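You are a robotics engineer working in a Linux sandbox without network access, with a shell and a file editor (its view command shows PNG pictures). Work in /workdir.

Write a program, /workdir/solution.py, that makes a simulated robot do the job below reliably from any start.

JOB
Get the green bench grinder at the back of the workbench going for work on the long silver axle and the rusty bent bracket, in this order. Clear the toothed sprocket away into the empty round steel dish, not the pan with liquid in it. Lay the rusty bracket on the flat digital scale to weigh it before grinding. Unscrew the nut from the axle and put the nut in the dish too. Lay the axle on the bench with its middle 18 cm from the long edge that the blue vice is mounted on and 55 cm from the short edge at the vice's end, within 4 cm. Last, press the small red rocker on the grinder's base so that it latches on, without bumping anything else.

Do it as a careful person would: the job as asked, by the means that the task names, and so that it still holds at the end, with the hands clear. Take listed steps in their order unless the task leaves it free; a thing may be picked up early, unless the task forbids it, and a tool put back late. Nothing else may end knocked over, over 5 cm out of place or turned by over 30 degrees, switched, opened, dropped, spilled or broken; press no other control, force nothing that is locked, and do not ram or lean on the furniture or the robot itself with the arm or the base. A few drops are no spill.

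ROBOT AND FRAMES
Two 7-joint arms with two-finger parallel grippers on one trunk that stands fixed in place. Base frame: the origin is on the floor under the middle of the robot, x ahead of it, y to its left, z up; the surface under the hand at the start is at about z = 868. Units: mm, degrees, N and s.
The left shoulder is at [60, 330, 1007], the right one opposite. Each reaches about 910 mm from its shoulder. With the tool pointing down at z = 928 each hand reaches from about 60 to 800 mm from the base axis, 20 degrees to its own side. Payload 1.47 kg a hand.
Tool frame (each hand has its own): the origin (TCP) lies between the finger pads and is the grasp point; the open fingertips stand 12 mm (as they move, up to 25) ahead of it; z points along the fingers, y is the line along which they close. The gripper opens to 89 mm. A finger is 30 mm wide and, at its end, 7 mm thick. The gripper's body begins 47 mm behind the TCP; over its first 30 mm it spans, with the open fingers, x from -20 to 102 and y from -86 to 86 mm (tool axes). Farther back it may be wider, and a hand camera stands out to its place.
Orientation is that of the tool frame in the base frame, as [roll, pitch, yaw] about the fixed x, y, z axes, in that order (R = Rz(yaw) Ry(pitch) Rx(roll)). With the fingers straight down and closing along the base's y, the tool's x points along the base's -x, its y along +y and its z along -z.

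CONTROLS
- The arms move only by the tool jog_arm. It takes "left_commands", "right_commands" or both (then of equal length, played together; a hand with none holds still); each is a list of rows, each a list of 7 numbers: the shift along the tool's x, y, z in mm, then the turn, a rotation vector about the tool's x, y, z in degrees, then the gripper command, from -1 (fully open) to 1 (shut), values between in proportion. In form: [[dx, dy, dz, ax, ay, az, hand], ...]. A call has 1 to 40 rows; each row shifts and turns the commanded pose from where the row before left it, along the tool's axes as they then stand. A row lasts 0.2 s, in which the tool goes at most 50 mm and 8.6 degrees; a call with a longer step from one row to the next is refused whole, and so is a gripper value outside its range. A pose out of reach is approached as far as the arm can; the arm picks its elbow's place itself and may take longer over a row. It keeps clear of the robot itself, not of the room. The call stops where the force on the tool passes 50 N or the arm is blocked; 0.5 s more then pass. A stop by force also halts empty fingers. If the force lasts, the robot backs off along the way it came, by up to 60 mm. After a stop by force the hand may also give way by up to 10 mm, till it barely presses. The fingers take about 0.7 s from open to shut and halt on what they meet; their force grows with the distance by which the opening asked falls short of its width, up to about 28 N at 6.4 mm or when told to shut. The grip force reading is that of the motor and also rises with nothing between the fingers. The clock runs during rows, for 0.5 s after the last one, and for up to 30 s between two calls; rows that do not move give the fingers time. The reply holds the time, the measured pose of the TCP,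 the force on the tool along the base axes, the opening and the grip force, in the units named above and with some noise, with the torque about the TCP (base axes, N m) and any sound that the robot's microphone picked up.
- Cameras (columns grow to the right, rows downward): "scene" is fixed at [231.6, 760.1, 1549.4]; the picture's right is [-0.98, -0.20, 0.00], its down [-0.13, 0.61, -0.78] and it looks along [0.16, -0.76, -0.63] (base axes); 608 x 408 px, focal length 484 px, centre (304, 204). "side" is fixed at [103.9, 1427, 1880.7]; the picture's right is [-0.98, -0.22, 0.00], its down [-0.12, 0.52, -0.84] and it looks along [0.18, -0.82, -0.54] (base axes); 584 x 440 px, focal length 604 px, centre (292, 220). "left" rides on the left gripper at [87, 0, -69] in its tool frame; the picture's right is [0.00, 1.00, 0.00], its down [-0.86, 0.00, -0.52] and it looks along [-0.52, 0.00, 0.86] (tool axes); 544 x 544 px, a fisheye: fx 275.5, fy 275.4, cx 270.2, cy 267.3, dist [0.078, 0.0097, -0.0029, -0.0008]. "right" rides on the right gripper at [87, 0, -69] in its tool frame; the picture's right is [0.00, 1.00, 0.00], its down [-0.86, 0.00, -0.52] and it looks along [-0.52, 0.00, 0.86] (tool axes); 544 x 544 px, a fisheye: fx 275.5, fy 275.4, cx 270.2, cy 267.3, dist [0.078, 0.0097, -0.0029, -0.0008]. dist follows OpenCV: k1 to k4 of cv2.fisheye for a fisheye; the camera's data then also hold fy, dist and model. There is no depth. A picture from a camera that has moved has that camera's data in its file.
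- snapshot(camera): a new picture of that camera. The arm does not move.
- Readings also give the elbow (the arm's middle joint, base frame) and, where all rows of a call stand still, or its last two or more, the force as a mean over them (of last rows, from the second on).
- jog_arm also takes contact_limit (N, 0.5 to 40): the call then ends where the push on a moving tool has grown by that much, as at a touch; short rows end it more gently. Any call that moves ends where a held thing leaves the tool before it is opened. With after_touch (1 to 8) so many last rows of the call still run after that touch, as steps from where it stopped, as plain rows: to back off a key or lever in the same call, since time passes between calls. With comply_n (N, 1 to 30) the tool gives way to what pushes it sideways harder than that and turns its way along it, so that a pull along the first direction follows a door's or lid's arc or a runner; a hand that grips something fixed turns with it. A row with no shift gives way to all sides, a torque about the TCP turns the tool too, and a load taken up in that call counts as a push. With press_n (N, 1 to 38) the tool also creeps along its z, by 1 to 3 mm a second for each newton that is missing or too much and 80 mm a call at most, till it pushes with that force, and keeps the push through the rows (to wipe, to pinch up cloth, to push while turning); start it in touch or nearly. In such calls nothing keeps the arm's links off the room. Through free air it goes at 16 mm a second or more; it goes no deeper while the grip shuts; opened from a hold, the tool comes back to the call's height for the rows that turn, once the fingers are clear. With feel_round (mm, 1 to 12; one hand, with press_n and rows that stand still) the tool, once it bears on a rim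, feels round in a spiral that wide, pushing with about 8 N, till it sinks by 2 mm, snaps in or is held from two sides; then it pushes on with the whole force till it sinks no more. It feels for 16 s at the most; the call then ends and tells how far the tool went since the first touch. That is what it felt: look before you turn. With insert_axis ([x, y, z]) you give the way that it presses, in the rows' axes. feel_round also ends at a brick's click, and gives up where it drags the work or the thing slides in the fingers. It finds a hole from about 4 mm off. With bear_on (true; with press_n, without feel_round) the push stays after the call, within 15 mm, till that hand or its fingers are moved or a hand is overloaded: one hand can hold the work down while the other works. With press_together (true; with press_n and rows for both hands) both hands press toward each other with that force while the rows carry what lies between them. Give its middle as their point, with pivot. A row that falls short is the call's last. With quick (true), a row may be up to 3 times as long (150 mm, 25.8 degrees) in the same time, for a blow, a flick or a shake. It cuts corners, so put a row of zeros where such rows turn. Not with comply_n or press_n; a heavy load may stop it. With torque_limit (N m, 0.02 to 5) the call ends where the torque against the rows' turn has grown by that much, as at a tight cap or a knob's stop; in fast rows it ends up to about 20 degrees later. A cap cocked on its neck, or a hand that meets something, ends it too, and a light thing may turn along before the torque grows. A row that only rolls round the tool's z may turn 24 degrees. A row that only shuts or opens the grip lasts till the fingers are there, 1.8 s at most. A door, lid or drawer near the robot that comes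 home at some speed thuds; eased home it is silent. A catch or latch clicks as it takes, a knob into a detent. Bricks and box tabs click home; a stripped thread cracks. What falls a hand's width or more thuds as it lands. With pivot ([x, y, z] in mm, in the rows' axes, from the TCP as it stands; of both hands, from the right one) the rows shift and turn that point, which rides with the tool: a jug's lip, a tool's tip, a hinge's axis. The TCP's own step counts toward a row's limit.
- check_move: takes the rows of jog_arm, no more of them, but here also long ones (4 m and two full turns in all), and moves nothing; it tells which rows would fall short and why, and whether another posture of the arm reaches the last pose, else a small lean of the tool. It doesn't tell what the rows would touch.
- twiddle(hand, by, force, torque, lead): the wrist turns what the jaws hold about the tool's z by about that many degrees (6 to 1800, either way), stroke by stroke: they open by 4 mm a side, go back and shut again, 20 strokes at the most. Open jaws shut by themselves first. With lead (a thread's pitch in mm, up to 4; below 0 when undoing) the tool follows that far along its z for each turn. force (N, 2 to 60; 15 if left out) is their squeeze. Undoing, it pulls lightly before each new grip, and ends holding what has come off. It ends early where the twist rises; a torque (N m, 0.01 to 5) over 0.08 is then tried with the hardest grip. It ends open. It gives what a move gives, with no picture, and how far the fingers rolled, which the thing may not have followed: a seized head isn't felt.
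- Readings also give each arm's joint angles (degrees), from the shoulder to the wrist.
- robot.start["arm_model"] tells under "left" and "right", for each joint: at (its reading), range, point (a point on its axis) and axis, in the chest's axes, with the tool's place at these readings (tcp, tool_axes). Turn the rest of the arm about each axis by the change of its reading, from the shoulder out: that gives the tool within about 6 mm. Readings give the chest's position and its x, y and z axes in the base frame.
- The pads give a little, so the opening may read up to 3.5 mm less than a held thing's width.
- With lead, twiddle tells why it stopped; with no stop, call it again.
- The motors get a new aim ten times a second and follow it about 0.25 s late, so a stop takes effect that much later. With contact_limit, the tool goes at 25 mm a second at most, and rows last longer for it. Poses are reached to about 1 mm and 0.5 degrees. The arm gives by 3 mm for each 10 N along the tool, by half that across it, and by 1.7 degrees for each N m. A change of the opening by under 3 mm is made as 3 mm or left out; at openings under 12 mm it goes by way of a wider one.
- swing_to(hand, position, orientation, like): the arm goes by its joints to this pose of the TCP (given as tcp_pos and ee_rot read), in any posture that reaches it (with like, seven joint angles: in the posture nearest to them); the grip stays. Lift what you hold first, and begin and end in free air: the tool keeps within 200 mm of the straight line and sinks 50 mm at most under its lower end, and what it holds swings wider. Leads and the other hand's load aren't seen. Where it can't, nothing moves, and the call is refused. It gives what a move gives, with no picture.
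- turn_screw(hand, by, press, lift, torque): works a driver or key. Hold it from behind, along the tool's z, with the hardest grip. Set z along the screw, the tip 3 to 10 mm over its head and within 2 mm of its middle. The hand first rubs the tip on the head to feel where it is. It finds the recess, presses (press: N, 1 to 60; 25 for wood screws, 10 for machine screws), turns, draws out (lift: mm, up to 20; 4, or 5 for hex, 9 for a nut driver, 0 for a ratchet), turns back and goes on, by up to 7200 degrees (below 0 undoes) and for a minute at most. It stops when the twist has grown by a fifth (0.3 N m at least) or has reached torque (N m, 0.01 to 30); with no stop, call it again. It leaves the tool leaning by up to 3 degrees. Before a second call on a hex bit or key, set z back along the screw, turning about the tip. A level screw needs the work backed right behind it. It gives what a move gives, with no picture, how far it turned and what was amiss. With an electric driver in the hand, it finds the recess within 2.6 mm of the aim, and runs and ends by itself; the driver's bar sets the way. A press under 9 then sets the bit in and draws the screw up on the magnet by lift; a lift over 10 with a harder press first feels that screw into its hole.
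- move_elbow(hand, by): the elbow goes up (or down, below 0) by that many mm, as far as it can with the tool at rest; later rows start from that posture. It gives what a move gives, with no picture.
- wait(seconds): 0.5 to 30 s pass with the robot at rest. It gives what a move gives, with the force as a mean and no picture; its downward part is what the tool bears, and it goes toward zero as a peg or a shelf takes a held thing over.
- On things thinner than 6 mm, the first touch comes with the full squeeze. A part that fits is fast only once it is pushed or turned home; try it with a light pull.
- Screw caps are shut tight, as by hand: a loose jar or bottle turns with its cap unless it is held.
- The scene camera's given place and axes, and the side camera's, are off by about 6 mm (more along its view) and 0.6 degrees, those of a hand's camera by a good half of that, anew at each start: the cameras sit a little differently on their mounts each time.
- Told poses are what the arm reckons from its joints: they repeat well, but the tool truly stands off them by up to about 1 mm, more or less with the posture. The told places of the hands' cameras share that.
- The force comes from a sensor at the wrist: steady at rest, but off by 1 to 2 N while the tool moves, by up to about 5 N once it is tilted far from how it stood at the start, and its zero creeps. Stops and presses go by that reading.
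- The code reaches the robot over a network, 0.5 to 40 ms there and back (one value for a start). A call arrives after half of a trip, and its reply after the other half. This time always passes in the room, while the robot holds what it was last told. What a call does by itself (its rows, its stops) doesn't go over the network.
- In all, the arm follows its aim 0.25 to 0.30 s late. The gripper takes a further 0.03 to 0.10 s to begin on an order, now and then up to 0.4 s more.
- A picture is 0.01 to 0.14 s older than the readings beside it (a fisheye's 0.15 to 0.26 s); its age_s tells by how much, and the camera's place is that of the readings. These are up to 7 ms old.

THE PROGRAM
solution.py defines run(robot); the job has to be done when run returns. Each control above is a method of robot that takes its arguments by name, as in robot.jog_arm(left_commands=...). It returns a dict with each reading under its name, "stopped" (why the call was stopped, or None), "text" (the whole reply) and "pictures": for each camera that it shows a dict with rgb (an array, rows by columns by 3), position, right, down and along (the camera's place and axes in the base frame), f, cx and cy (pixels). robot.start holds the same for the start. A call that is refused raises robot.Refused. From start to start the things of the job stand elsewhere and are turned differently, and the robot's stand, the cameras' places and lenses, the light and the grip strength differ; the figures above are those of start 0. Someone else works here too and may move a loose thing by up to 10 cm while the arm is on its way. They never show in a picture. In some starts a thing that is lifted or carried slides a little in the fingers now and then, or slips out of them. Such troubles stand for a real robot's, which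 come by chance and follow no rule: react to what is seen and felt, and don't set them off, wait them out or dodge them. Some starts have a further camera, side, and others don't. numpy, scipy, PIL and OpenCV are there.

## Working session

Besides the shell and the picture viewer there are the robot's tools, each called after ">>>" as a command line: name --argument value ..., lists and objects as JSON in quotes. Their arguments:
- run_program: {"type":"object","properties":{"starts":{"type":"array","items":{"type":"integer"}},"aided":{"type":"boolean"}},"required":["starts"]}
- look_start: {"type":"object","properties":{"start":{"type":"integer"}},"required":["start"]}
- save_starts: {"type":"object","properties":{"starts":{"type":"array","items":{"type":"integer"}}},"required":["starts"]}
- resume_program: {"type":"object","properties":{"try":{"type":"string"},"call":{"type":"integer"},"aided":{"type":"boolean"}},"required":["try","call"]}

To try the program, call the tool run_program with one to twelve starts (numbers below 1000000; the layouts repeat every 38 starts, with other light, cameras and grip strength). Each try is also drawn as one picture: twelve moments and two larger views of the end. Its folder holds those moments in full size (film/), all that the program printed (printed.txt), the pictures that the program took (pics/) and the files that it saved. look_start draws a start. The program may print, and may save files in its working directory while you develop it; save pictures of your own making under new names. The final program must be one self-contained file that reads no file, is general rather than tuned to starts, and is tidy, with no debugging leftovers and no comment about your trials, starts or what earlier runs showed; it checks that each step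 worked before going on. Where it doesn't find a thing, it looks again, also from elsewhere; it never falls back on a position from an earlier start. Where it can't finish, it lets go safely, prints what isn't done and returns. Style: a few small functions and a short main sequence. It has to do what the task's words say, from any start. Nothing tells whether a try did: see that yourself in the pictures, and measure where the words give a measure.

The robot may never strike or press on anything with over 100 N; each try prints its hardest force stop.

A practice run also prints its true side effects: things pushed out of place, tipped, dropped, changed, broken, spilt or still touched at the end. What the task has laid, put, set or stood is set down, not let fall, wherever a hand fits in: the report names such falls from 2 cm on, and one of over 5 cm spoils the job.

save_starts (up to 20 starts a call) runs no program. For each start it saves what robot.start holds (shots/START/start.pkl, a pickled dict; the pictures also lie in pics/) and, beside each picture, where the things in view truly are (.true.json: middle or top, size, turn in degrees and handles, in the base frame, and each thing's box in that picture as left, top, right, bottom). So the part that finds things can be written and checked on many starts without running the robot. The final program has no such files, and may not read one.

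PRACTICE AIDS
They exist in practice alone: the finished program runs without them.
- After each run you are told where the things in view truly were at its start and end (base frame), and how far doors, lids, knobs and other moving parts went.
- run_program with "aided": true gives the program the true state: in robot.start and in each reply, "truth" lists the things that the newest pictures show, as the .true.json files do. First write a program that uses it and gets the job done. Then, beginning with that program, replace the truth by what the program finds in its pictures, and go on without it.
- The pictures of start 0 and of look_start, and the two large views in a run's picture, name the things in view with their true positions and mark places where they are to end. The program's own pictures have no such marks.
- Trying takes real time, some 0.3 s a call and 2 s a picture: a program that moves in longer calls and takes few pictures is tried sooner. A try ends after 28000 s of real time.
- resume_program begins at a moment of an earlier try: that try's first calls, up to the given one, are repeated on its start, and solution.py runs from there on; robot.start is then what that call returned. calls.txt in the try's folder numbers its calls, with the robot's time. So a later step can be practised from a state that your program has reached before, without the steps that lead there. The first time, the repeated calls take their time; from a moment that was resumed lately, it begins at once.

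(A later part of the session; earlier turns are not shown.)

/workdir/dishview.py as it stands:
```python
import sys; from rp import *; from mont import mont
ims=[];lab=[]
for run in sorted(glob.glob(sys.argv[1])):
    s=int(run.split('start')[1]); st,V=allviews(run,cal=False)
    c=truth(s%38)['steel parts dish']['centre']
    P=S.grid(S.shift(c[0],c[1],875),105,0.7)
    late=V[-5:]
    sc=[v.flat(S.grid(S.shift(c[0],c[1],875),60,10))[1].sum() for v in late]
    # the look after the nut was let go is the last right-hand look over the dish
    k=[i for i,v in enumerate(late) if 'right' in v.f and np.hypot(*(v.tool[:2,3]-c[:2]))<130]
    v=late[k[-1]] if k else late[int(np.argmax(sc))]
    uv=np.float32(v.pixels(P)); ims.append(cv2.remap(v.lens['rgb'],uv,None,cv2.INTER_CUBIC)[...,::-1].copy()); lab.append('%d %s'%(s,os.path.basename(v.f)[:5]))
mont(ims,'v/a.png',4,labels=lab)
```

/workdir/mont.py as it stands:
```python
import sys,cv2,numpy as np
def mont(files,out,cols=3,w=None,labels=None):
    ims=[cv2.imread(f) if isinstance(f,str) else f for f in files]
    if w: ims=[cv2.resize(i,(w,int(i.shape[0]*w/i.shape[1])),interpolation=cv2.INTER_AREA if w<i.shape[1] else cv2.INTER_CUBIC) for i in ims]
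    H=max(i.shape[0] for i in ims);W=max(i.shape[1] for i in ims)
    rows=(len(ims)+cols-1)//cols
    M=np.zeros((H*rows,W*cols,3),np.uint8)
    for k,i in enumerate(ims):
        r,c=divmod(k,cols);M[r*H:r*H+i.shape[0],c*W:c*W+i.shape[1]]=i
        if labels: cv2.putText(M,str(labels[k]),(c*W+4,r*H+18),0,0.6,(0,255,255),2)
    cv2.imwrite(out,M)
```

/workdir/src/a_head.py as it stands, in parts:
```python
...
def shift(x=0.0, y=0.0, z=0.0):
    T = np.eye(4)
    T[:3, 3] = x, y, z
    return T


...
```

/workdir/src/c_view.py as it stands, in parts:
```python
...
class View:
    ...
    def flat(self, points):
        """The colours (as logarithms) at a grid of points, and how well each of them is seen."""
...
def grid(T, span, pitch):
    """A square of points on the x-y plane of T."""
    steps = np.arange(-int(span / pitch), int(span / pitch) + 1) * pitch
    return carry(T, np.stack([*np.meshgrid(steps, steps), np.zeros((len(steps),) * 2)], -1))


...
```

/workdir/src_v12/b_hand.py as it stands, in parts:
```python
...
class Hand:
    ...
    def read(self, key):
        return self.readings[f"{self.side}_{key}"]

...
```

View /workdir/v/b.png

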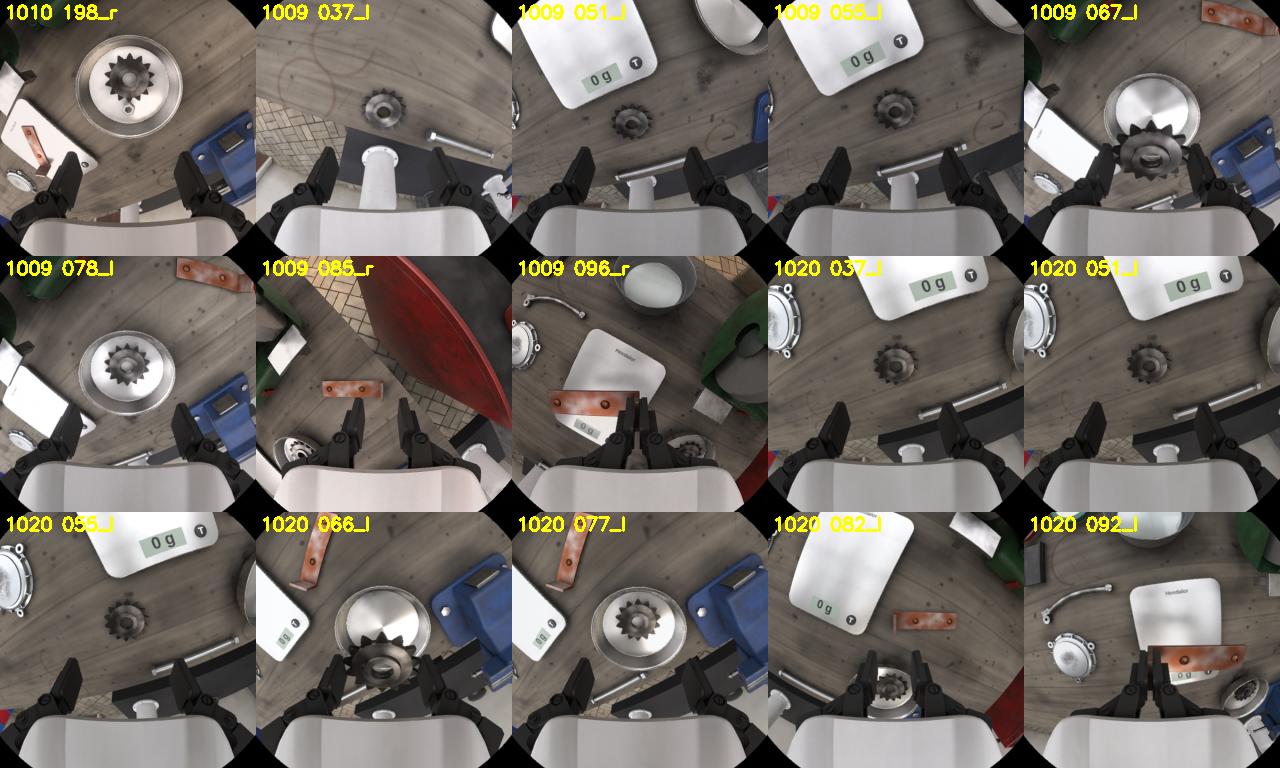

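>>> run_program --starts '[1021,1022,1023,1024,1027,1028,1031,1034,1036,1049,1053,1055]'

```text
start 1021: the program ran to its end; ended at 631 s after 178 calls; force stops 0; side effects: none; picture: runs/018_start1021/film.png
truly, at the start (base frame, mm): greasy drive sprocket middle [435.0, 329.0, 873.0], turned 6.0 degrees; steel parts dish middle [526.0, -145.0, 889.0], turned 16.0 degrees; rusty exhaust hanger middle [526.0, 0.0, 885.0], turned -27.0 degrees; kitchen scale pan top [648.0, 220.0, 886.0], turned -90.0 degrees; front wheel axle middle [330.0, 209.0, 878.0], turned 0.0 degrees; workbench top [650.0, 598.0, 868.0], turned -90.0 degrees; bench grinder switch middle [745.0, -70.0, 896.0], turned to -7.0 degrees (shut -7.0, open 7.0); vice jaw middle [300.0, -120.0, 938.0], slid to 0.0 (shut 0.0, open 80.0); vice screw bar middle [225.0, -120.0, 914.0], turned to 0.0 degrees (shut 0.0, open 200.0); kitchen scale tare button middle [544.0, 165.0, 887.0], slid to -0.0 (shut 0.0, open 2.0); axle nut middle [330.0, 117.0, 878.0], turned 0.0 degrees; kitchen scale middle [630.0, 220.0, 877.0], turned -90.0 degrees; round engine cover middle [622.0, 464.0, 877.0], turned -70.0 degrees; alloy brake lever middle [742.0, 423.0, 874.0], turned -82.0 degrees
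truly, at the end (base frame, mm): greasy drive sprocket middle [517.0, -136.0, 887.0], turned -40.0 degrees; steel parts dish middle [526.0, -145.0, 889.0], turned 16.0 degrees; rusty exhaust hanger middle [648.0, 220.0, 903.0], turned 80.0 degrees; kitchen scale pan top [648.0, 220.0, 886.0], turned -90.0 degrees; front wheel axle middle [473.0, 262.0, 876.0], turned -180.0 degrees; workbench top [650.0, 598.0, 868.0], turned -90.0 degrees; bench grinder switch middle [745.0, -70.0, 896.0], turned to 7.0 degrees (shut -7.0, open 7.0); red sorting tray middle [520.0, -520.0, 978.0], turned -90.0 degrees; yellow sorting tray middle [520.0, -655.0, 978.0], turned -86.0 degrees
truly, parts that move: bench grinder switch turns from -7 (shut) to 7 (open) degrees: -7 at the start, -7 to 7 on the way, 7 at the end; vice jaw slides from 0 (shut) to 80 (open) mm: 0 at the start, 0 to 0 on the way, 0 at the end; vice screw bar turns from 0 (shut) to 200 (open) degrees: 0 at the start, 0 to 0 on the way, 0 at the end; kitchen scale tare button slides from 0 (shut) to 2 (open) mm: -0 at the start, -0 to -0 on the way, -0 at the end; bench grinder wheels turns from 0 (shut) to 180 (open) degrees: 0 at the start, 0 to 11514.9 on the way, 11514.9 at the end; degreaser spray bottle trigger turns from 0 (shut) to 20 (open) degrees: -0 at the start, -0 to -0 on the way, -0 at the end

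start 1022: the program ran to its end; ended at 660 s after 192 calls; force stops 0; side effects: none; picture: runs/018_start1022/film.png
truly, at the start (base frame, mm): greasy drive sprocket middle [416.0, 419.0, 873.0], turned -7.0 degrees; steel parts dish middle [556.0, 21.0, 889.0], turned -77.0 degrees; rusty exhaust hanger middle [522.0, -157.0, 885.0], turned 103.0 degrees; kitchen scale pan top [598.0, 220.0, 886.0], turned -90.0 degrees; front wheel axle middle [280.0, 209.0, 878.0], turned 0.0 degrees; workbench top [600.0, 597.0, 868.0], turned -90.0 degrees; bench grinder switch middle [694.0, -70.0, 896.0], turned to -7.0 degrees (shut -7.0, open 7.0); kitchen scale tare button middle [494.0, 165.0, 887.0], slid to -0.0 (shut 0.0, open 2.0); axle nut middle [280.0, 117.0, 878.0], turned 0.0 degrees; vice jaw middle [250.0, -120.0, 938.0], slid to 0.0 (shut 0.0, open 80.0); kitchen scale middle [580.0, 220.0, 877.0], turned -90.0 degrees; vice screw bar middle [175.0, -120.0, 914.0], turned to 0.0 degrees (shut 0.0, open 200.0); round engine cover middle [572.0, 464.0, 877.0], turned -70.0 degrees; alloy brake lever middle [692.0, 423.0, 874.0], turned -82.0 degrees
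truly, at the end (base frame, mm): greasy drive sprocket middle [566.0, 12.0, 887.0], turned -14.0 degrees; steel parts dish middle [556.0, 21.0, 889.0], turned -77.0 degrees; rusty exhaust hanger middle [598.0, 217.0, 903.0], turned 80.0 degrees; kitchen scale pan top [598.0, 220.0, 886.0], turned -90.0 degrees; front wheel axle middle [424.0, 261.0, 876.0], turned 180.0 degrees; workbench top [600.0, 597.0, 868.0], turned -90.0 degrees; bench grinder switch middle [694.0, -70.0, 896.0], turned to 7.0 degrees (shut -7.0, open 7.0); red sorting tray middle [470.0, -520.0, 978.0], turned -90.0 degrees; yellow sorting tray middle [470.0, -655.0, 978.0], turned -86.0 degrees; green sorting tray middle [470.0, -790.0, 978.0], turned -82.0 degrees; degreaser spray bottle trigger middle [670.0, -479.0, 1140.0], turned to -0.0 degrees (shut 0.0, open 20.0)
truly, parts that move: bench grinder switch turns from -7 (shut) to 7 (open) degrees: -7 at the start, -7 to 7 on the way, 7 at the end; kitchen scale tare button slides from 0 (shut) to 2 (open) mm: -0 at the start, -0 to -0 on the way, -0 at the end; vice jaw slides from 0 (shut) to 80 (open) mm: 0 at the start, 0 to 0 on the way, 0 at the end; vice screw bar turns from 0 (shut) to 200 (open) degrees: 0 at the start, 0 to 0 on the way, 0 at the end; degreaser spray bottle trigger turns from 0 (shut) to 20 (open) degrees: -0 at the start, -0 to -0 on the way, -0 at the end; bench grinder wheels turns from 0 (shut) to 180 (open) degrees: 0 at the start, 0 to 11949.4 on the way, 11949.4 at the end

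start 1023: the program ran to its end; ended at 678 s after 183 calls; force stops 0; side effects: none; picture: runs/018_start1023/film.png
truly, at the start (base frame, mm): greasy drive sprocket middle [360.0, 261.0, 873.0], turned 71.0 degrees; steel parts dish middle [577.0, -39.0, 889.0], turned -27.0 degrees; rusty exhaust hanger middle [492.0, -244.0, 885.0], turned 176.0 degrees; kitchen scale pan top [598.0, 170.0, 886.0], turned -90.0 degrees; front wheel axle middle [280.0, 159.0, 878.0], turned 0.0 degrees; workbench top [600.0, 547.0, 868.0], turned -90.0 degrees; bench grinder switch middle [694.0, -120.0, 896.0], turned to -7.0 degrees (shut -7.0, open 7.0); vice jaw middle [250.0, -170.0, 938.0], slid to 0.0 (shut 0.0, open 80.0); kitchen scale tare button middle [494.0, 115.0, 887.0], slid to -0.0 (shut 0.0, open 2.0); axle nut middle [280.0, 67.0, 878.0], turned 0.0 degrees; vice screw bar middle [175.0, -170.0, 914.0], turned to 0.0 degrees (shut 0.0, open 200.0); kitchen scale middle [580.0, 170.0, 877.0], turned -90.0 degrees
truly, at the end (base frame, mm): greasy drive sprocket middle [566.0, -32.0, 887.0], turned 37.0 degrees; steel parts dish middle [577.0, -39.0, 889.0], turned -27.0 degrees; rusty exhaust hanger middle [596.0, 170.0, 903.0], turned 140.0 degrees; kitchen scale pan top [598.0, 170.0, 886.0], turned -90.0 degrees; front wheel axle middle [418.0, 211.0, 876.0], turned 180.0 degrees; workbench top [600.0, 547.0, 868.0], turned -90.0 degrees; bench grinder switch middle [694.0, -120.0, 896.0], turned to 7.0 degrees (shut -7.0, open 7.0); red sorting tray middle [470.0, -570.0, 978.0], turned -90.0 degrees; yellow sorting tray middle [470.0, -705.0, 978.0], turned -86.0 degrees; vice jaw middle [250.0, -170.0, 938.0], slid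 to 0.0 (shut 0.0, open 80.0); degreaser spray bottle trigger middle [670.0, -529.0, 1140.0], turned to -0.0 degrees (shut 0.0, open 20.0); vice screw bar middle [175.0, -170.0, 914.0], turned to 0.0 degrees (shut 0.0, open 200.0)
truly, parts that move: bench grinder switch turns from -7 (shut) to 7 (open) degrees: -7 at the start, -7 to 7 on the way, 7 at the end; vice jaw slides from 0 (shut) to 80 (open) mm: 0 at the start, 0 to 0 on the way, 0 at the end; kitchen scale tare button slides from 0 (shut) to 2 (open) mm: -0 at the start, -0 to -0 on the way, -0 at the end; vice screw bar turns from 0 (shut) to 200 (open) degrees: 0 at the start, 0 to 0 on the way, 0 at the end; degreaser spray bottle trigger turns from 0 (shut) to 20 (open) degrees: -0 at the start, -0 to -0 on the way, -0 at the end; bench grinder wheels turns from 0 (shut) to 180 (open) degrees: 0 at the start, 0 to 14773.8 on the way, 14773.8 at the end

start 1024: the program ran to its end; ended at 660 s after 180 calls; force stops 0; side effects: none; picture: runs/018_start1024/film.png
truly, at the start (base frame, mm): greasy drive sprocket middle [424.0, 268.0, 873.0], turned 115.0 degrees; steel parts dish middle [550.0, 20.0, 889.0], turned 5.0 degrees; rusty exhaust hanger middle [499.0, -193.0, 885.0], turned -82.0 degrees; kitchen scale pan top [648.0, 220.0, 886.0], turned -90.0 degrees; front wheel axle middle [330.0, 209.0, 878.0], turned 0.0 degrees; workbench top [650.0, 597.0, 868.0], turned -90.0 degrees; bench grinder switch middle [744.0, -70.0, 896.0], turned to -7.0 degrees (shut -7.0, open 7.0); vice jaw middle [300.0, -120.0, 938.0], slid to 0.0 (shut 0.0, open 80.0); vice screw bar middle [225.0, -120.0, 914.0], turned to 0.0 degrees (shut 0.0, open 200.0); axle nut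 middle [330.0, 117.0, 878.0], turned 0.0 degrees; kitchen scale tare button middle [544.0, 165.0, 887.0], slid to -0.0 (shut 0.0, open 2.0)
truly, at the end (base frame, mm): greasy drive sprocket middle [560.0, 11.0, 887.0], turned 89.0 degrees; steel parts dish middle [550.0, 20.0, 889.0], turned 5.0 degrees; rusty exhaust hanger middle [651.0, 220.0, 903.0], turned -80.0 degrees; kitchen scale pan top [648.0, 220.0, 886.0], turned -90.0 degrees; front wheel axle middle [471.0, 261.0, 876.0], turned -180.0 degrees; workbench top [650.0, 597.0, 868.0], turned -90.0 degrees; bench grinder switch middle [744.0, -70.0, 896.0], turned to 7.0 degrees (shut -7.0, open 7.0); red sorting tray middle [520.0, -520.0, 978.0], turned -90.0 degrees; yellow sorting tray middle [520.0, -655.0, 978.0], turned -86.0 degrees; green sorting tray middle [520.0, -790.0, 978.0], turned -82.0 degrees
truly, parts that move: bench grinder switch turns from -7 (shut) to 7 (open) degrees: -7 at the start, -7 to 7 on the way, 7 at the end; vice jaw slides from 0 (shut) to 80 (open) mm: 0 at the start, 0 to 0 on the way, 0 at the end; vice screw bar turns from 0 (shut) to 200 (open) degrees: 0 at the start, 0 to 0 on the way, 0 at the end; kitchen scale tare button slides from 0 (shut) to 2 (open) mm: -0 at the start, -0 to -0 on the way, -0 at the end; degreaser spray bottle trigger turns from 0 (shut) to 20 (open) degrees: -0 at the start, -0 to -0 on the way, -0 at the end; bench grinder wheels turns from 0 (shut) to 180 (open) degrees: 0 at the start, 0 to 11297.6 on the way, 11297.6 at the end

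start 1027: the program ran to its end; ended at 713 s after 199 calls; force stops 0; side effects: none; picture: runs/018_start1027/film.png
truly, at the start (base frame, mm): greasy drive sprocket middle [461.0, 265.0, 873.0], turned 7.0 degrees; steel parts dish middle [698.0, -103.0, 889.0], turned 86.0 degrees; rusty exhaust hanger middle [591.0, -269.0, 885.0], turned -71.0 degrees; kitchen scale pan top [748.0, 120.0, 886.0], turned -90.0 degrees; front wheel axle middle [430.0, 109.0, 878.0], turned 0.0 degrees; workbench top [750.0, 497.0, 868.0], turned -90.0 degrees; bench grinder switch middle [844.0, -170.0, 896.0], turned to -7.0 degrees (shut -7.0, open 7.0); vice jaw middle [400.0, -220.0, 938.0], slid to 0.0 (shut 0.0, open 80.0); axle nut middle [430.0, 17.0, 878.0], turned 0.0 degrees; vice screw bar middle [325.0, -220.0, 914.0], turned to 0.0 degrees (shut 0.0, open 200.0); kitchen scale tare button middle [644.0, 65.0, 887.0], slid to -0.0 (shut 0.0, open 2.0)
truly, at the end (base frame, mm): greasy drive sprocket middle [713.0, -99.0, 887.0], turned -6.0 degrees; steel parts dish middle [698.0, -103.0, 889.0], turned 86.0 degrees; rusty exhaust hanger middle [746.0, 121.0, 903.0], turned -61.0 degrees; kitchen scale pan top [748.0, 120.0, 886.0], turned -90.0 degrees; front wheel axle middle [571.0, 161.0, 876.0], turned 180.0 degrees; workbench top [750.0, 497.0, 868.0], turned -90.0 degrees; bench grinder switch middle [844.0, -170.0, 896.0], turned to 7.0 degrees (shut -7.0, open 7.0); vice screw bar middle [325.0, -220.0, 914.0], turned to 0.0 degrees (shut 0.0, open 200.0); vice jaw middle [400.0, -220.0, 938.0], slid to 0.0 (shut 0.0, open 80.0)
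truly, parts that move: bench grinder switch turns from -7 (shut) to 7 (open) degrees: -7 at the start, -7 to 7 on the way, 7 at the end; vice jaw slides from 0 (shut) to 80 (open) mm: 0 at the start, 0 to 0 on the way, 0 at the end; vice screw bar turns from 0 (shut) to 200 (open) degrees: 0 at the start, 0 to 0 on the way, 0 at the end; kitchen scale tare button slides from 0 (shut) to 2 (open) mm: -0 at the start, -0 to -0 on the way, -0 at the end; bench grinder wheels turns from 0 (shut) to 180 (open) degrees: 0 at the start, 0 to 14266.9 on the way, 14266.9 at the end; degreaser spray bottle trigger turns from 0 (shut) to 20 (open) degrees: -0 at the start, -0 to -0 on the way, -0 at the end

start 1028: the program ran to its end; ended at 743 s after 182 calls; force stops 0; side effects: none; picture: runs/018_start1028/film.png
truly, at the start (base frame, mm): greasy drive sprocket middle [535.0, 152.0, 873.0], turned -109.0 degrees; steel parts dish middle [568.0, -61.0, 889.0], turned -97.0 degrees; rusty exhaust hanger middle [788.0, -161.0, 885.0], turned -174.0 degrees; kitchen scale pan top [748.0, 120.0, 886.0], turned -90.0 degrees; front wheel axle middle [430.0, 109.0, 878.0], turned 0.0 degrees; workbench top [750.0, 497.0, 868.0], turned -90.0 degrees; bench grinder switch middle [844.0, -170.0, 896.0], turned to -7.0 degrees (shut -7.0, open 7.0); vice jaw middle [400.0, -220.0, 938.0], slid to 0.0 (shut 0.0, open 80.0); vice screw bar middle [325.0, -220.0, 914.0], turned to 0.0 degrees (shut 0.0, open 200.0); axle nut middle [430.0, 17.0, 878.0], turned 0.0 degrees; kitchen scale tare button middle [644.0, 65.0, 887.0], slid to -0.0 (shut 0.0, open 2.0)
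truly, at the end (base frame, mm): greasy drive sprocket middle [580.0, -70.0, 887.0], turned -117.0 degrees; steel parts dish middle [568.0, -61.0, 889.0], turned -97.0 degrees; rusty exhaust hanger middle [750.0, 120.0, 903.0], turned -140.0 degrees; kitchen scale pan top [748.0, 120.0, 886.0], turned -90.0 degrees; front wheel axle middle [572.0, 161.0, 876.0], turned -180.0 degrees; workbench top [750.0, 497.0, 868.0], turned -90.0 degrees; bench grinder switch middle [844.0, -170.0, 896.0], turned to 7.0 degrees (shut -7.0, open 7.0); vice screw bar middle [325.0, -220.0, 914.0], turned to 0.0 degrees (shut 0.0, open 200.0); vice jaw middle [400.0, -220.0, 938.0], slid to 0.0 (shut 0.0, open 80.0)
truly, parts that move: bench grinder switch turns from -7 (shut) to 7 (open) degrees: -7 at the start, -7 to 7 on the way, 7 at the end; vice jaw slides from 0 (shut) to 80 (open) mm: 0 at the start, 0 to 0 on the way, 0 at the end; vice screw bar turns from 0 (shut) to 200 (open) degrees: 0 at the start, 0 to 0 on the way, 0 at the end; kitchen scale tare button slides from 0 (shut) to 2 (open) mm: -0 at the start, -0 to -0 on the way, -0 at the end; bench grinder wheels turns from 0 (shut) to 180 (open) degrees: 0 at the start, 0 to 11804.6 on the way, 11804.6 at the end; degreaser spray bottle trigger turns from 0 (shut) to 20 (open) degrees: -0 at the start, -0 to -0 on the way, -0 at the end

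start 1031: the program ran to its end; ended at 712 s after 189 calls; force stops 0; side effects: none; picture: runs/018_start1031/film.png
truly, at the start (base frame, mm): greasy drive sprocket middle [406.0, 162.0, 873.0], turned 6.0 degrees; steel parts dish middle [380.0, 0.0, 889.0], turned -90.0 degrees; rusty exhaust hanger middle [676.0, -128.0, 885.0], turned -85.0 degrees; kitchen scale pan top [598.0, 170.0, 886.0], turned -90.0 degrees; front wheel axle middle [280.0, 159.0, 878.0], turned 0.0 degrees; workbench top [600.0, 548.0, 868.0], turned -90.0 degrees; bench grinder switch middle [695.0, -120.0, 896.0], turned to -7.0 degrees (shut -7.0, open 7.0); axle nut middle [280.0, 67.0, 878.0], turned 0.0 degrees; kitchen scale tare button middle [494.0, 115.0, 887.0], slid to -0.0 (shut 0.0, open 2.0); vice jaw middle [250.0, -170.0, 938.0], slid to 0.0 (shut 0.0, open 80.0); kitchen scale middle [580.0, 170.0, 877.0], turned -90.0 degrees; vice screw bar middle [175.0, -170.0, 914.0], turned to 0.0 degrees (shut 0.0, open 200.0); round engine cover middle [572.0, 414.0, 877.0], turned -70.0 degrees
truly, at the end (base frame, mm): greasy drive sprocket middle [390.0, -10.0, 887.0], turned -14.0 degrees; steel parts dish middle [380.0, 0.0, 889.0], turned -90.0 degrees; rusty exhaust hanger middle [601.0, 169.0, 903.0], turned -60.0 degrees; kitchen scale pan top [598.0, 170.0, 886.0], turned -90.0 degrees; front wheel axle middle [422.0, 211.0, 876.0], turned 180.0 degrees; workbench top [600.0, 548.0, 868.0], turned -90.0 degrees; bench grinder switch middle [695.0, -120.0, 896.0], turned to 7.0 degrees (shut -7.0, open 7.0); red sorting tray middle [470.0, -570.0, 978.0], turned -90.0 degrees; yellow sorting tray middle [470.0, -705.0, 978.0],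 turned -86.0 degrees; vice jaw middle [250.0, -170.0, 938.0], slid to 0.0 (shut 0.0, open 80.0); degreaser spray bottle trigger middle [670.0, -529.0, 1140.0], turned to -0.0 degrees (shut 0.0, open 20.0)
truly, parts that move: bench grinder switch turns from -7 (shut) to 7 (open) degrees: -7 at the start, -7 to 7 on the way, 7 at the end; kitchen scale tare button slides from 0 (shut) to 2 (open) mm: -0 at the start, -0 to -0 on the way, -0 at the end; vice jaw slides from 0 (shut) to 80 (open) mm: 0 at the start, 0 to 0 on the way, 0 at the end; vice screw bar turns from 0 (shut) to 200 (open) degrees: 0 at the start, 0 to 0 on the way, 0 at the end; degreaser spray bottle trigger turns from 0 (shut) to 20 (open) degrees: -0 at the start, -0 to -0 on the way, -0 at the end; bench grinder wheels turns from 0 (shut) to 180 (open) degrees: 0 at the start, 0 to 10537.2 on the way, 10537.2 at the end

start 1034: the program ran to its end; ended at 692 s after 189 calls; force stops 0; side effects: none; picture: runs/018_start1034/film.png
truly, at the start (base frame, mm): greasy drive sprocket middle [369.0, 249.0, 873.0], turned 21.0 degrees; steel parts dish middle [597.0, -115.0, 889.0], turned -127.0 degrees; rusty exhaust hanger middle [443.0, -221.0, 885.0], turned 92.0 degrees; kitchen scale pan top [598.0, 170.0, 886.0], turned -90.0 degrees; front wheel axle middle [280.0, 159.0, 878.0], turned 0.0 degrees; workbench top [600.0, 547.0, 868.0], turned -90.0 degrees; bench grinder switch middle [694.0, -120.0, 896.0], turned to -7.0 degrees (shut -7.0, open 7.0); vice jaw middle [250.0, -170.0, 938.0], slid to 0.0 (shut 0.0, open 80.0); axle nut middle [280.0, 67.0, 878.0], turned 0.0 degrees; vice screw bar middle [175.0, -170.0, 914.0], turned to 0.0 degrees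 (shut 0.0, open 200.0); kitchen scale tare button middle [494.0, 115.0, 887.0], slid to -0.0 (shut 0.0, open 2.0); kitchen scale middle [580.0, 170.0, 877.0], turned -90.0 degrees; round engine cover middle [572.0, 414.0, 877.0], turned -70.0 degrees; bench grinder wheels middle [770.0, -120.0, 993.0], turned to 0.0 degrees (shut 0.0, open 180.0)
truly, at the end (base frame, mm): greasy drive sprocket middle [550.0, -115.0, 887.0], turned -31.0 degrees; steel parts dish middle [559.0, -113.0, 889.0], turned -127.0 degrees; rusty exhaust hanger middle [599.0, 169.0, 903.0], turned 81.0 degrees; kitchen scale pan top [598.0, 170.0, 886.0], turned -90.0 degrees; front wheel axle middle [420.0, 209.0, 876.0], turned -180.0 degrees; workbench top [600.0, 547.0, 868.0], turned -90.0 degrees; bench grinder switch middle [694.0, -120.0, 896.0], turned to 7.0 degrees (shut -7.0, open 7.0); red sorting tray middle [470.0, -570.0, 978.0], turned -90.0 degrees; yellow sorting tray middle [470.0, -705.0, 978.0], turned -86.0 degrees; vice jaw middle [250.0, -170.0, 938.0], slid to 0.0 (shut 0.0, open 80.0); degreaser spray bottle trigger middle [670.0, -529.0, 1140.0], turned to -0.0 degrees (shut 0.0, open 20.0); vice screw bar middle [175.0, -170.0, 914.0], turned to 0.0 degrees (shut 0.0, open 200.0)
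truly, parts that move: bench grinder switch turns from -7 (shut) to 7 (open) degrees: -7 at the start, -7 to 7 on the way, 7 at the end; vice jaw slides from 0 (shut) to 80 (open) mm: 0 at the start, 0 to 0 on the way, 0 at the end; vice screw bar turns from 0 (shut) to 200 (open) degrees: 0 at the start, 0 to 0 on the way, 0 at the end; kitchen scale tare button slides from 0 (shut) to 2 (open) mm: -0 at the start, -0 to -0 on the way, -0 at the end; bench grinder wheels turns from 0 (shut) to 180 (open) degrees: 0 at the start, 0 to 12202.9 on the way, 12202.9 at the end; degreaser spray bottle trigger turns from 0 (shut) to 20 (open) degrees: -0 at the start, -0 to -0 on the way, -0 at the end

start 1036: the program ran to its end; ended at 675 s after 179 calls; force stops 0; side effects: none; picture: runs/018_start1036/film.png
truly, at the start (base frame, mm): greasy drive sprocket middle [423.0, 422.0, 873.0], turned -160.0 degrees; steel parts dish middle [380.0, 50.0, 889.0], turned -90.0 degrees; rusty exhaust hanger middle [550.0, 57.0, 885.0], turned 99.0 degrees; kitchen scale pan top [598.0, 220.0, 886.0], turned -90.0 degrees; front wheel axle middle [280.0, 209.0, 878.0], turned 0.0 degrees; workbench top [600.0, 597.0, 868.0], turned -90.0 degrees; bench grinder switch middle [694.0, -70.0, 896.0], turned to -7.0 degrees (shut -7.0, open 7.0); vice jaw middle [250.0, -120.0, 938.0], slid to 0.0 (shut 0.0, open 80.0); vice screw bar middle [175.0, -120.0, 914.0], turned to 0.0 degrees (shut 0.0, open 200.0); axle nut middle [280.0, 117.0, 878.0], turned 0.0 degrees; kitchen scale tare button middle [494.0, 165.0, 887.0], slid to -0.0 (shut 0.0, open 2.0)
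truly, at the end (base frame, mm): greasy drive sprocket middle [391.0, 40.0, 887.0], turned 140.0 degrees; steel parts dish middle [380.0, 50.0, 889.0], turned -90.0 degrees; rusty exhaust hanger middle [597.0, 219.0, 903.0], turned 160.0 degrees; kitchen scale pan top [598.0, 220.0, 886.0], turned -90.0 degrees; front wheel axle middle [421.0, 259.0, 876.0], turned -180.0 degrees; workbench top [600.0, 597.0, 868.0], turned -90.0 degrees; bench grinder switch middle [694.0, -70.0, 896.0], turned to 7.0 degrees (shut -7.0, open 7.0); red sorting tray middle [470.0, -520.0, 978.0], turned -90.0 degrees; yellow sorting tray middle [470.0, -655.0, 978.0], turned -86.0 degrees; green sorting tray middle [470.0, -790.0, 978.0], turned -82.0 degrees; degreaser spray bottle trigger middle [670.0, -479.0, 1140.0], turned to -0.0 degrees (shut 0.0, open 20.0)
truly, parts that move: bench grinder switch turns from -7 (shut) to 7 (open) degrees: -7 at the start, -7 to 7 on the way, 7 at the end; vice jaw slides from 0 (shut) to 80 (open) mm: 0 at the start, 0 to 0 on the way, 0 at the end; vice screw bar turns from 0 (shut) to 200 (open) degrees: 0 at the start, 0 to 0 on the way, 0 at the end; kitchen scale tare button slides from 0 (shut) to 2 (open) mm: -0 at the start, -0 to -0 on the way, -0 at the end; degreaser spray bottle trigger turns from 0 (shut) to 20 (open) degrees: -0 at the start, -0 to -0 on the way, -0 at the end; bench grinder wheels turns from 0 (shut) to 180 (open) degrees: 0 at the start, 0 to 11877 on the way, 11877 at the end

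start 1049: the program ran to its end; ended at 666 s after 175 calls; force stops 0; side effects: none; picture: runs/018_start1049/film.png
truly, at the start (base frame, mm): greasy drive sprocket middle [273.0, 334.0, 873.0], turned 7.0 degrees; steel parts dish middle [380.0, 0.0, 889.0], turned -90.0 degrees; rusty exhaust hanger middle [568.0, -129.0, 885.0], turned 92.0 degrees; kitchen scale pan top [598.0, 170.0, 886.0], turned -90.0 degrees; front wheel axle middle [280.0, 159.0, 878.0], turned 0.0 degrees; workbench top [600.0, 547.0, 868.0], turned -90.0 degrees; bench grinder switch middle [694.0, -120.0, 896.0], turned to -7.0 degrees (shut -7.0, open 7.0); vice jaw middle [250.0, -170.0, 938.0], slid to 0.0 (shut 0.0, open 80.0); axle nut middle [280.0, 67.0, 878.0], turned 0.0 degrees; vice screw bar middle [175.0, -170.0, 914.0], turned to 0.0 degrees (shut 0.0, open 200.0); kitchen scale tare button middle [494.0, 115.0, 887.0], slid to -0.0 (shut 0.0, open 2.0); kitchen scale middle [580.0, 170.0, 877.0], turned -90.0 degrees; bench grinder wheels middle [770.0, -120.0, 993.0], turned to 0.0 degrees (shut 0.0, open 180.0)
truly, at the end (base frame, mm): greasy drive sprocket middle [392.0, -10.0, 887.0], turned -40.0 degrees; steel parts dish middle [380.0, 0.0, 889.0], turned -90.0 degrees; rusty exhaust hanger middle [599.0, 170.0, 903.0], turned 80.0 degrees; kitchen scale pan top [598.0, 170.0, 886.0], turned -90.0 degrees; front wheel axle middle [423.0, 212.0, 876.0], turned 180.0 degrees; workbench top [600.0, 547.0, 868.0], turned -90.0 degrees; bench grinder switch middle [694.0, -120.0, 896.0], turned to 7.0 degrees (shut -7.0, open 7.0); red sorting tray middle [470.0, -570.0, 978.0], turned -90.0 degrees; yellow sorting tray middle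 [470.0, -705.0, 978.0], turned -86.0 degrees; vice jaw middle [250.0, -170.0, 938.0], slid to 0.0 (shut 0.0, open 80.0); vice screw bar middle [175.0, -170.0, 914.0], turned to 0.0 degrees (shut 0.0, open 200.0)
truly, parts that move: bench grinder switch turns from -7 (shut) to 7 (open) degrees: -7 at the start, -7 to 7 on the way, 7 at the end; vice jaw slides from 0 (shut) to 80 (open) mm: 0 at the start, 0 to 0 on the way, 0 at the end; vice screw bar turns from 0 (shut) to 200 (open) degrees: 0 at the start, 0 to 0 on the way, 0 at the end; kitchen scale tare button slides from 0 (shut) to 2 (open) mm: -0 at the start, -0 to -0 on the way, -0 at the end; bench grinder wheels turns from 0 (shut) to 180 (open) degrees: 0 at the start, 0 to 12565 on the way, 12565 at the end; degreaser spray bottle trigger turns from 0 (shut) to 20 (open) degrees: -0 at the start, -0 to -0 on the way, -0 at the end

start 1053: the program ran to its end; ended at 704 s after 181 calls; force stops 0; side effects: none; picture: runs/018_start1053/film.png
truly, at the start (base frame, mm): greasy drive sprocket middle [436.0, 340.0, 873.0], turned -3.0 degrees; steel parts dish middle [452.0, 27.0, 889.0], turned 85.0 degrees; rusty exhaust hanger middle [620.0, -33.0, 885.0], turned 116.0 degrees; kitchen scale pan top [648.0, 220.0, 886.0], turned -90.0 degrees; front wheel axle middle [330.0, 209.0, 878.0], turned 0.0 degrees; workbench top [650.0, 598.0, 868.0], turned -90.0 degrees; bench grinder switch middle [745.0, -70.0, 896.0], turned to -7.0 degrees (shut -7.0, open 7.0); vice jaw middle [300.0, -120.0, 938.0], slid to 0.0 (shut 0.0, open 80.0); axle nut middle [330.0, 117.0, 878.0], turned 0.0 degrees; vice screw bar middle [225.0, -120.0, 914.0], turned to 0.0 degrees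 (shut 0.0, open 200.0); kitchen scale tare button middle [544.0, 165.0, 887.0], slid to -0.0 (shut 0.0, open 2.0); kitchen scale middle [630.0, 220.0, 877.0], turned -90.0 degrees
truly, at the end (base frame, mm): greasy drive sprocket middle [465.0, 17.0, 887.0], turned -40.0 degrees; steel parts dish middle [452.0, 27.0, 889.0], turned 85.0 degrees; rusty exhaust hanger middle [649.0, 219.0, 903.0], turned -80.0 degrees; kitchen scale pan top [648.0, 220.0, 886.0], turned -90.0 degrees; front wheel axle middle [473.0, 263.0, 876.0], turned -180.0 degrees; workbench top [650.0, 598.0, 868.0], turned -90.0 degrees; bench grinder switch middle [745.0, -70.0, 896.0], turned to 7.0 degrees (shut -7.0, open 7.0); red sorting tray middle [520.0, -520.0, 978.0], turned -90.0 degrees; yellow sorting tray middle [520.0, -655.0, 978.0], turned -86.0 degrees
truly, parts that move: bench grinder switch turns from -7 (shut) to 7 (open) degrees: -7 at the start, -7 to 7 on the way, 7 at the end; vice jaw slides from 0 (shut) to 80 (open) mm: 0 at the start, 0 to 0 on the way, 0 at the end; vice screw bar turns from 0 (shut) to 200 (open) degrees: 0 at the start, 0 to 0 on the way, 0 at the end; kitchen scale tare button slides from 0 (shut) to 2 (open) mm: -0 at the start, -0 to -0 on the way, -0 at the end; degreaser spray bottle trigger turns from 0 (shut) to 20 (open) degrees: -0 at the start, -0 to -0 on the way, -0 at the end; bench grinder wheels turns from 0 (shut) to 180 (open) degrees: 0 at the start, 0 to 9305.9 on the way, 9305.9 at the end

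start 1055: the program ran to its end; ended at 727 s after 182 calls; force stops 0; side effects: none; picture: runs/018_start1055/film.png
truly, at the start (base frame, mm): greasy drive sprocket middle [474.0, 254.0, 873.0], turned 178.0 degrees; steel parts dish middle [619.0, -127.0, 889.0], turned 84.0 degrees; rusty exhaust hanger middle [800.0, -260.0, 885.0], turned 64.0 degrees; kitchen scale pan top [798.0, 70.0, 886.0], turned -90.0 degrees; front wheel axle middle [480.0, 59.0, 878.0], turned 0.0 degrees; workbench top [800.0, 447.0, 868.0], turned -90.0 degrees; bench grinder switch middle [894.0, -220.0, 896.0], turned to -7.0 degrees (shut -7.0, open 7.0); vice jaw middle [450.0, -270.0, 938.0], slid to 0.0 (shut 0.0, open 80.0); axle nut middle [480.0, -33.0, 878.0], turned 0.0 degrees; vice screw bar middle [375.0, -270.0, 914.0], turned to 0.0 degrees (shut 0.0, open 200.0); kitchen scale tare button middle [694.0, 15.0, 887.0], slid to -0.0 (shut 0.0, open 2.0)
truly, at the end (base frame, mm): greasy drive sprocket middle [631.0, -135.0, 887.0], turned 140.0 degrees; steel parts dish middle [619.0, -127.0, 889.0], turned 84.0 degrees; rusty exhaust hanger middle [799.0, 72.0, 903.0], turned 141.0 degrees; kitchen scale pan top [798.0, 70.0, 886.0], turned -90.0 degrees; front wheel axle middle [620.0, 111.0, 876.0], turned -179.0 degrees; workbench top [800.0, 447.0, 868.0], turned -90.0 degrees; bench grinder switch middle [894.0, -220.0, 896.0], turned to 7.0 degrees (shut -7.0, open 7.0); vice screw bar middle [375.0, -270.0, 914.0], turned to 0.0 degrees (shut 0.0, open 200.0); vice jaw middle [450.0, -270.0, 938.0], slid to 0.0 (shut 0.0, open 80.0)
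truly, parts that move: bench grinder switch turns from -7 (shut) to 7 (open) degrees: -7 at the start, -7 to 7 on the way, 7 at the end; vice jaw slides from 0 (shut) to 80 (open) mm: 0 at the start, 0 to 0 on the way, 0 at the end; vice screw bar turns from 0 (shut) to 200 (open) degrees: 0 at the start, 0 to 0 on the way, 0 at the end; kitchen scale tare button slides from 0 (shut) to 2 (open) mm: -0 at the start, -0 to -0 on the way, -0 at the end; bench grinder wheels turns from 0 (shut) to 180 (open) degrees: 0 at the start, 0 to 11587.3 on the way, 11587.3 at the end; degreaser spray bottle trigger turns from 0 (shut) to 20 (open) degrees: -0 at the start, -0 to -0 on the way, -0 at the end
```

```bash
cd /workdir && python3 - <<'EOF'
import re
s=open('dishview.py').read()
s=s.replace("v=late[k[-1]] if k else late[int(np.argmax(sc))]","late=V[-7:]; sc=[(v.flat(S.grid(S.shift(c[0],c[1],875),50,10))[1]>0.3).sum()*(np.hypot(*(v.tool[:2,3]-c[:2]))<90)*('right' in v.f) for v in late]; k=[i for i,x in enumerate(sc) if x>=0.9*max(sc)]; v=late[k[-1]]")
open('dishview.py','w').write(s)
EOF
python3 dishview.py 'runs/018_*'; for r in runs/018_*; do echo $r $(cat $r/printed.txt) $(ls $r/pics | grep png | grep -v '^000' | tail -n +9 | sed 's/\(..._.\).*/\1/' | tr '\n' ' '); awk '{printf "%s", substr($4,1,1)}' $r/calls.txt | cut -c27- | sed 's/\(jjt\)\+/T/'; echo; done
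```

```text
runs/018_start1021 036_l 048_l 059_l 064_l 075_l 085_l 090_l 101_l 181_r 191_r 195_l 205_l 210_r
jwsjjjjjjjwsjjjjjjjwsjjwsjjjjjjwsjjjjjjjwsjjwsjjjjjjjwsjjjjjTjjjwsjjjjjjjwsjjwsjjjjjjjwsjjjwsjjjjjj

runs/018_start1022 036_l 051_l 055_l 067_l 078_l 083_l 093_l 103_l 108_l 118_l 196_r 206_r 210_l 220_l 226_r
jwsjjjjjjjjjwsjwsjjjjjjjwsjjjjjjjwsjjwsjjjjjjwsjjjjjjjwsjjwsjjjjjjjwsjjjjjTjjjwsjjjjjjjwsjjwsjjjjjjjwsjjjwsjjjjjj

runs/018_start1023 036_l 049_l 060_l 067_r 077_r 087_r 095_l 105_l 183_r 193_r 197_l 207_l 212_r
jwsjjjjjjjwsjjjjjjjwsjjjwsjjjjjjwsjjjjjjjwsjjjmwsjjjjjjjwsjjjjjTjjjwsjjjjjjjwsjjwsjjjjjjjwsjjjwsjjjjjjjj

runs/018_start1024 036_l 048_l 060_l 067_r 077_r 088_r 095_l 105_l 183_r 193_r 197_l 207_l 213_r
jwsjjjjjjjwsjjjjjjjwsjjjwsjjjjjjwsjjjjjjjwsjjjwsjjjjjjjwsjjjjjTjjjwsjjjjjjjwsjjwsjjjjjjjwsjjjwsjjjjjj

runs/018_start1027 036_l 050_l 056_r 068_r 079_r 084_r 094_r 104_r 110_l 121_l 202_r 211_r 216_l 225_l 232_r
jwsjjjjjjjjjwsjjwsjjjjjjjwsjjjjjjjwsjjwsjjjjjjwsjjjjjjjwsjjjwsjjjjjjjwsjjjjjTjjjwsjjjjjjjwsjjwsjjjjjjjwsjjjmwsjmjjjjj

runs/018_start1028 037_l 049_l 061_l 068_r 078_r 089_r 095_l 106_l 182_r 192_r 196_l 206_l 213_r
jwsjjjjjjjwsjjjjjjjwsjjjwsjjjjjjwsjjjjjjjwsjjjwsjjjjjjjwsjjjjjTjjjwsjjjjjjjwsjjwsjjjjjjjwsjjjmwsjmjjjjj

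runs/018_start1031 037_l 049_l 061_l 075_r 080_r 090_r 100_r 106_l 117_l 193_r 203_r 207_l 217_l 223_r
jwsjjjjjjjwsjjjjjjjwsjjjjjjjjwsjjwsjjjjjjwsjjjjjjjwsjjjwsjjjjjjjwsjjjjjTjjjwsjjjjjjjwsjjwsjjjjjjjwsjjjwsjjjjjj

runs/018_start1034 039_r 052_r 063_r 070_l 080_l 090_l 095_l 105_l 185_r 194_r 199_l 208_l 219_r 224_r
jjwsjjjjjjjwsjjjjjjjwsjjjwsjjjjjjwsjjjjjjjwsjjwsjjjjjjjwsjjjjjTjjjwsjjjjjjjwsjjwsjjjjjjjwsjjjjjjjjwsjjwsjjjjjj

runs/018_start1036 036_l 048_l 060_l 065_l 077_l 087_l 092_l 103_l 181_r 191_r 195_l 205_l 211_r
jwsjjjjjjjwsjjjjjjjwsjjwsjjjjjjjwsjjjjjjjwsjjwsjjjjjjjwsjjjjjTjjjwsjjjjjjjwsjjwsjjjjjjjwsjjjwsjjjjjj

runs/018_start1049 036_l 048_l 059_l 064_l 075_l 085_l 090_l 101_l 176_r 186_r 190_l 200_l 206_r
jwsjjjjjjjwsjjjjjjjwsjjwsjjjjjjwsjjjjjjjwsjjwsjjjjjjjwsjjjjjTjjjwsjjjjjjjwsjjwsjjjjjjjwsjjjwsjjjjjj

runs/018_start1053 036_l 048_l 060_l 065_l 076_l 087_l 092_l 103_l 184_r 194_r 198_l 208_l 214_r
jwsjjjjjjjwsjjjjjjjwsjjwsjjjjjjwsjjjjjjjwsjjwsjjjjjjjwsjjjjjTjjjwsjjjjjjjwsjjwsjjjjjjjwsjjjwsjjjjjj

runs/018_start1055 036_l 049_l 062_l 070_r 081_r 092_r 098_l 109_l 182_r 191_r 196_l 206_l 213_r
jwsjjjjjjjmwsjmjjjjjjwsjjjmwsjmjjjjjwsjjjjjjjwsjjjwsjjjjjjjwsjjjjjTjjjwsjjjjjjjwsjjwsjjjjjjjwsjjsjwsjjjjjj
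```

View /workdir/v/a.png

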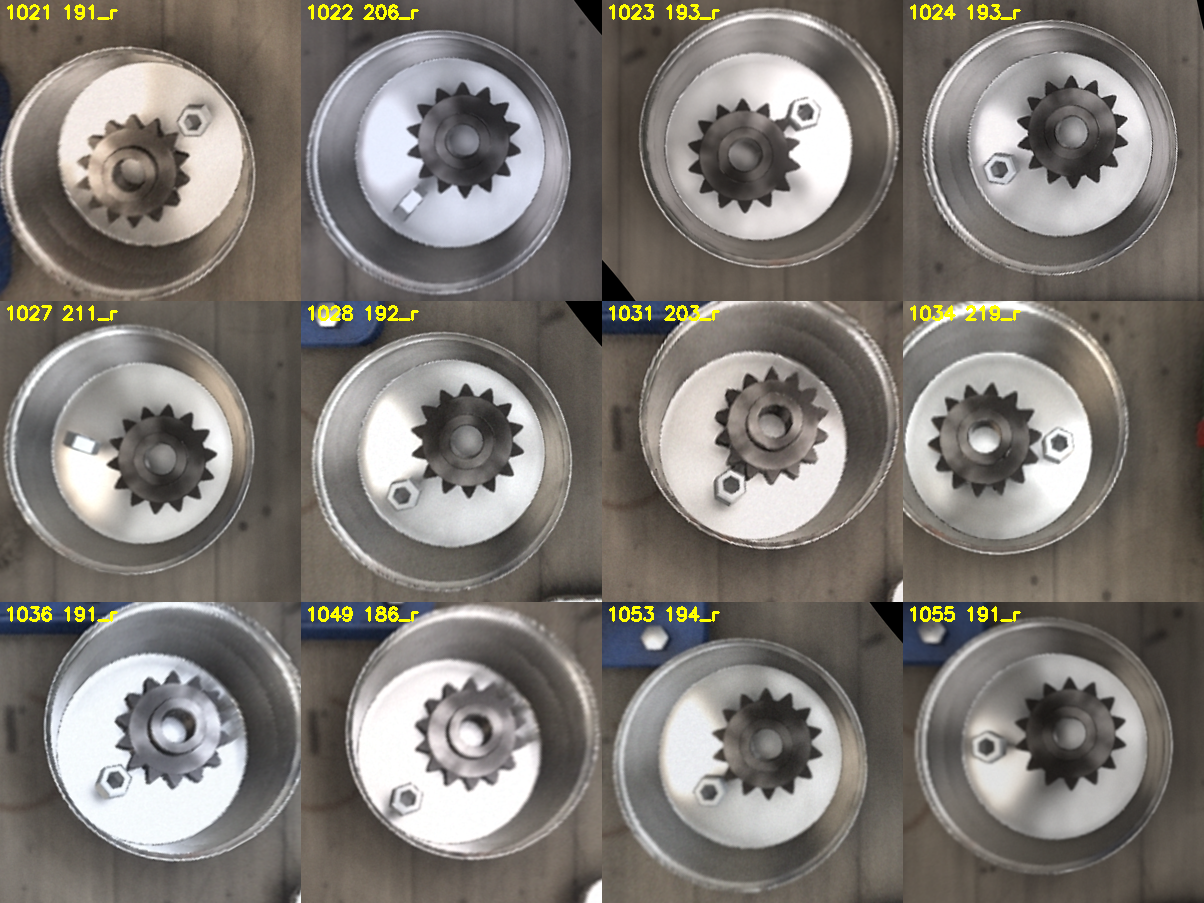

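```bash
cd /workdir && python3 - <<'EOF'
from mont import mont
P='runs/018_start%d/pics/%s.png'
f=[P%(1022,x) for x in('036_left','051_left','055_left','067_left','196_right')]+[P%(1027,x) for x in('036_left','050_left','056_right','068_right','202_right')]+[P%(1031,x) for x in('061_left','075_right','080_right','090_right','100_right')]
mont(f,'v/b.png',5,w=256,labels=[x[14:18]+' '+x[24:29] for x in f])
EOF
cmp solution.py runs/018_start1021/solution.py && echo same; cp solution.py final_v2.py; wc -l solution.py; grep -n "open(\|pickle\|truth\|print(\|#" solution.py; python3 -m pyflakes solution.py 2>&1 | head
```

```text
same
1051 solution.py
21:# Joint angles with the elbow up, for an arm that stands aside and for the one that turns the nut.
24:# Room that each thing takes, as boxes (x0, x1, y0, y1, z0, z1) in its own frame, its foot first.
25:# For round things x is the radius. The bench's frame is at its front corner by the vice, with x along the short
26:# edge; its boxes are the room to leave beyond that edge. The "shaft" is the axle without its nut.
44:VICE_TO_CORNER = (-138, -170)  # From the foot of the vice, which is bolted on, to where the corner is looked for.
46:# Heights over the bench of the places that take things; the "mark" is where the axle is to lie.
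54:# ---------------------------------------------------------------- geometry
139:# ---------------------------------------------------------------- the hand's shape, reach and clearance
222:# ---------------------------------------------------------------- one arm
334:# ---------------------------------------------------------------- seeing
336:Fit = namedtuple("Fit", "score share pose")  # A score over 1 counts as seen; share is the part that is in view.
447:# What each thing looks like from above: (turn after which it looks the same, least score, layers).
559:    highest = FLOOR["dish" if name == "nut" else "scale"]  # The scale's button looks like a nut.
583:# ---------------------------------------------------------------- grips and resting places
693:        if abs(T[:3, 1] @ place[:3, 2]) < 0.21:  # A thing that leans is taken across its level width.
743:# ---------------------------------------------------------------- the work
1050:        print(f"Stopped, as {trouble}. Not done:", "; ".join(words for words, _ in steps))
python3.13: No module named pyflakes
```

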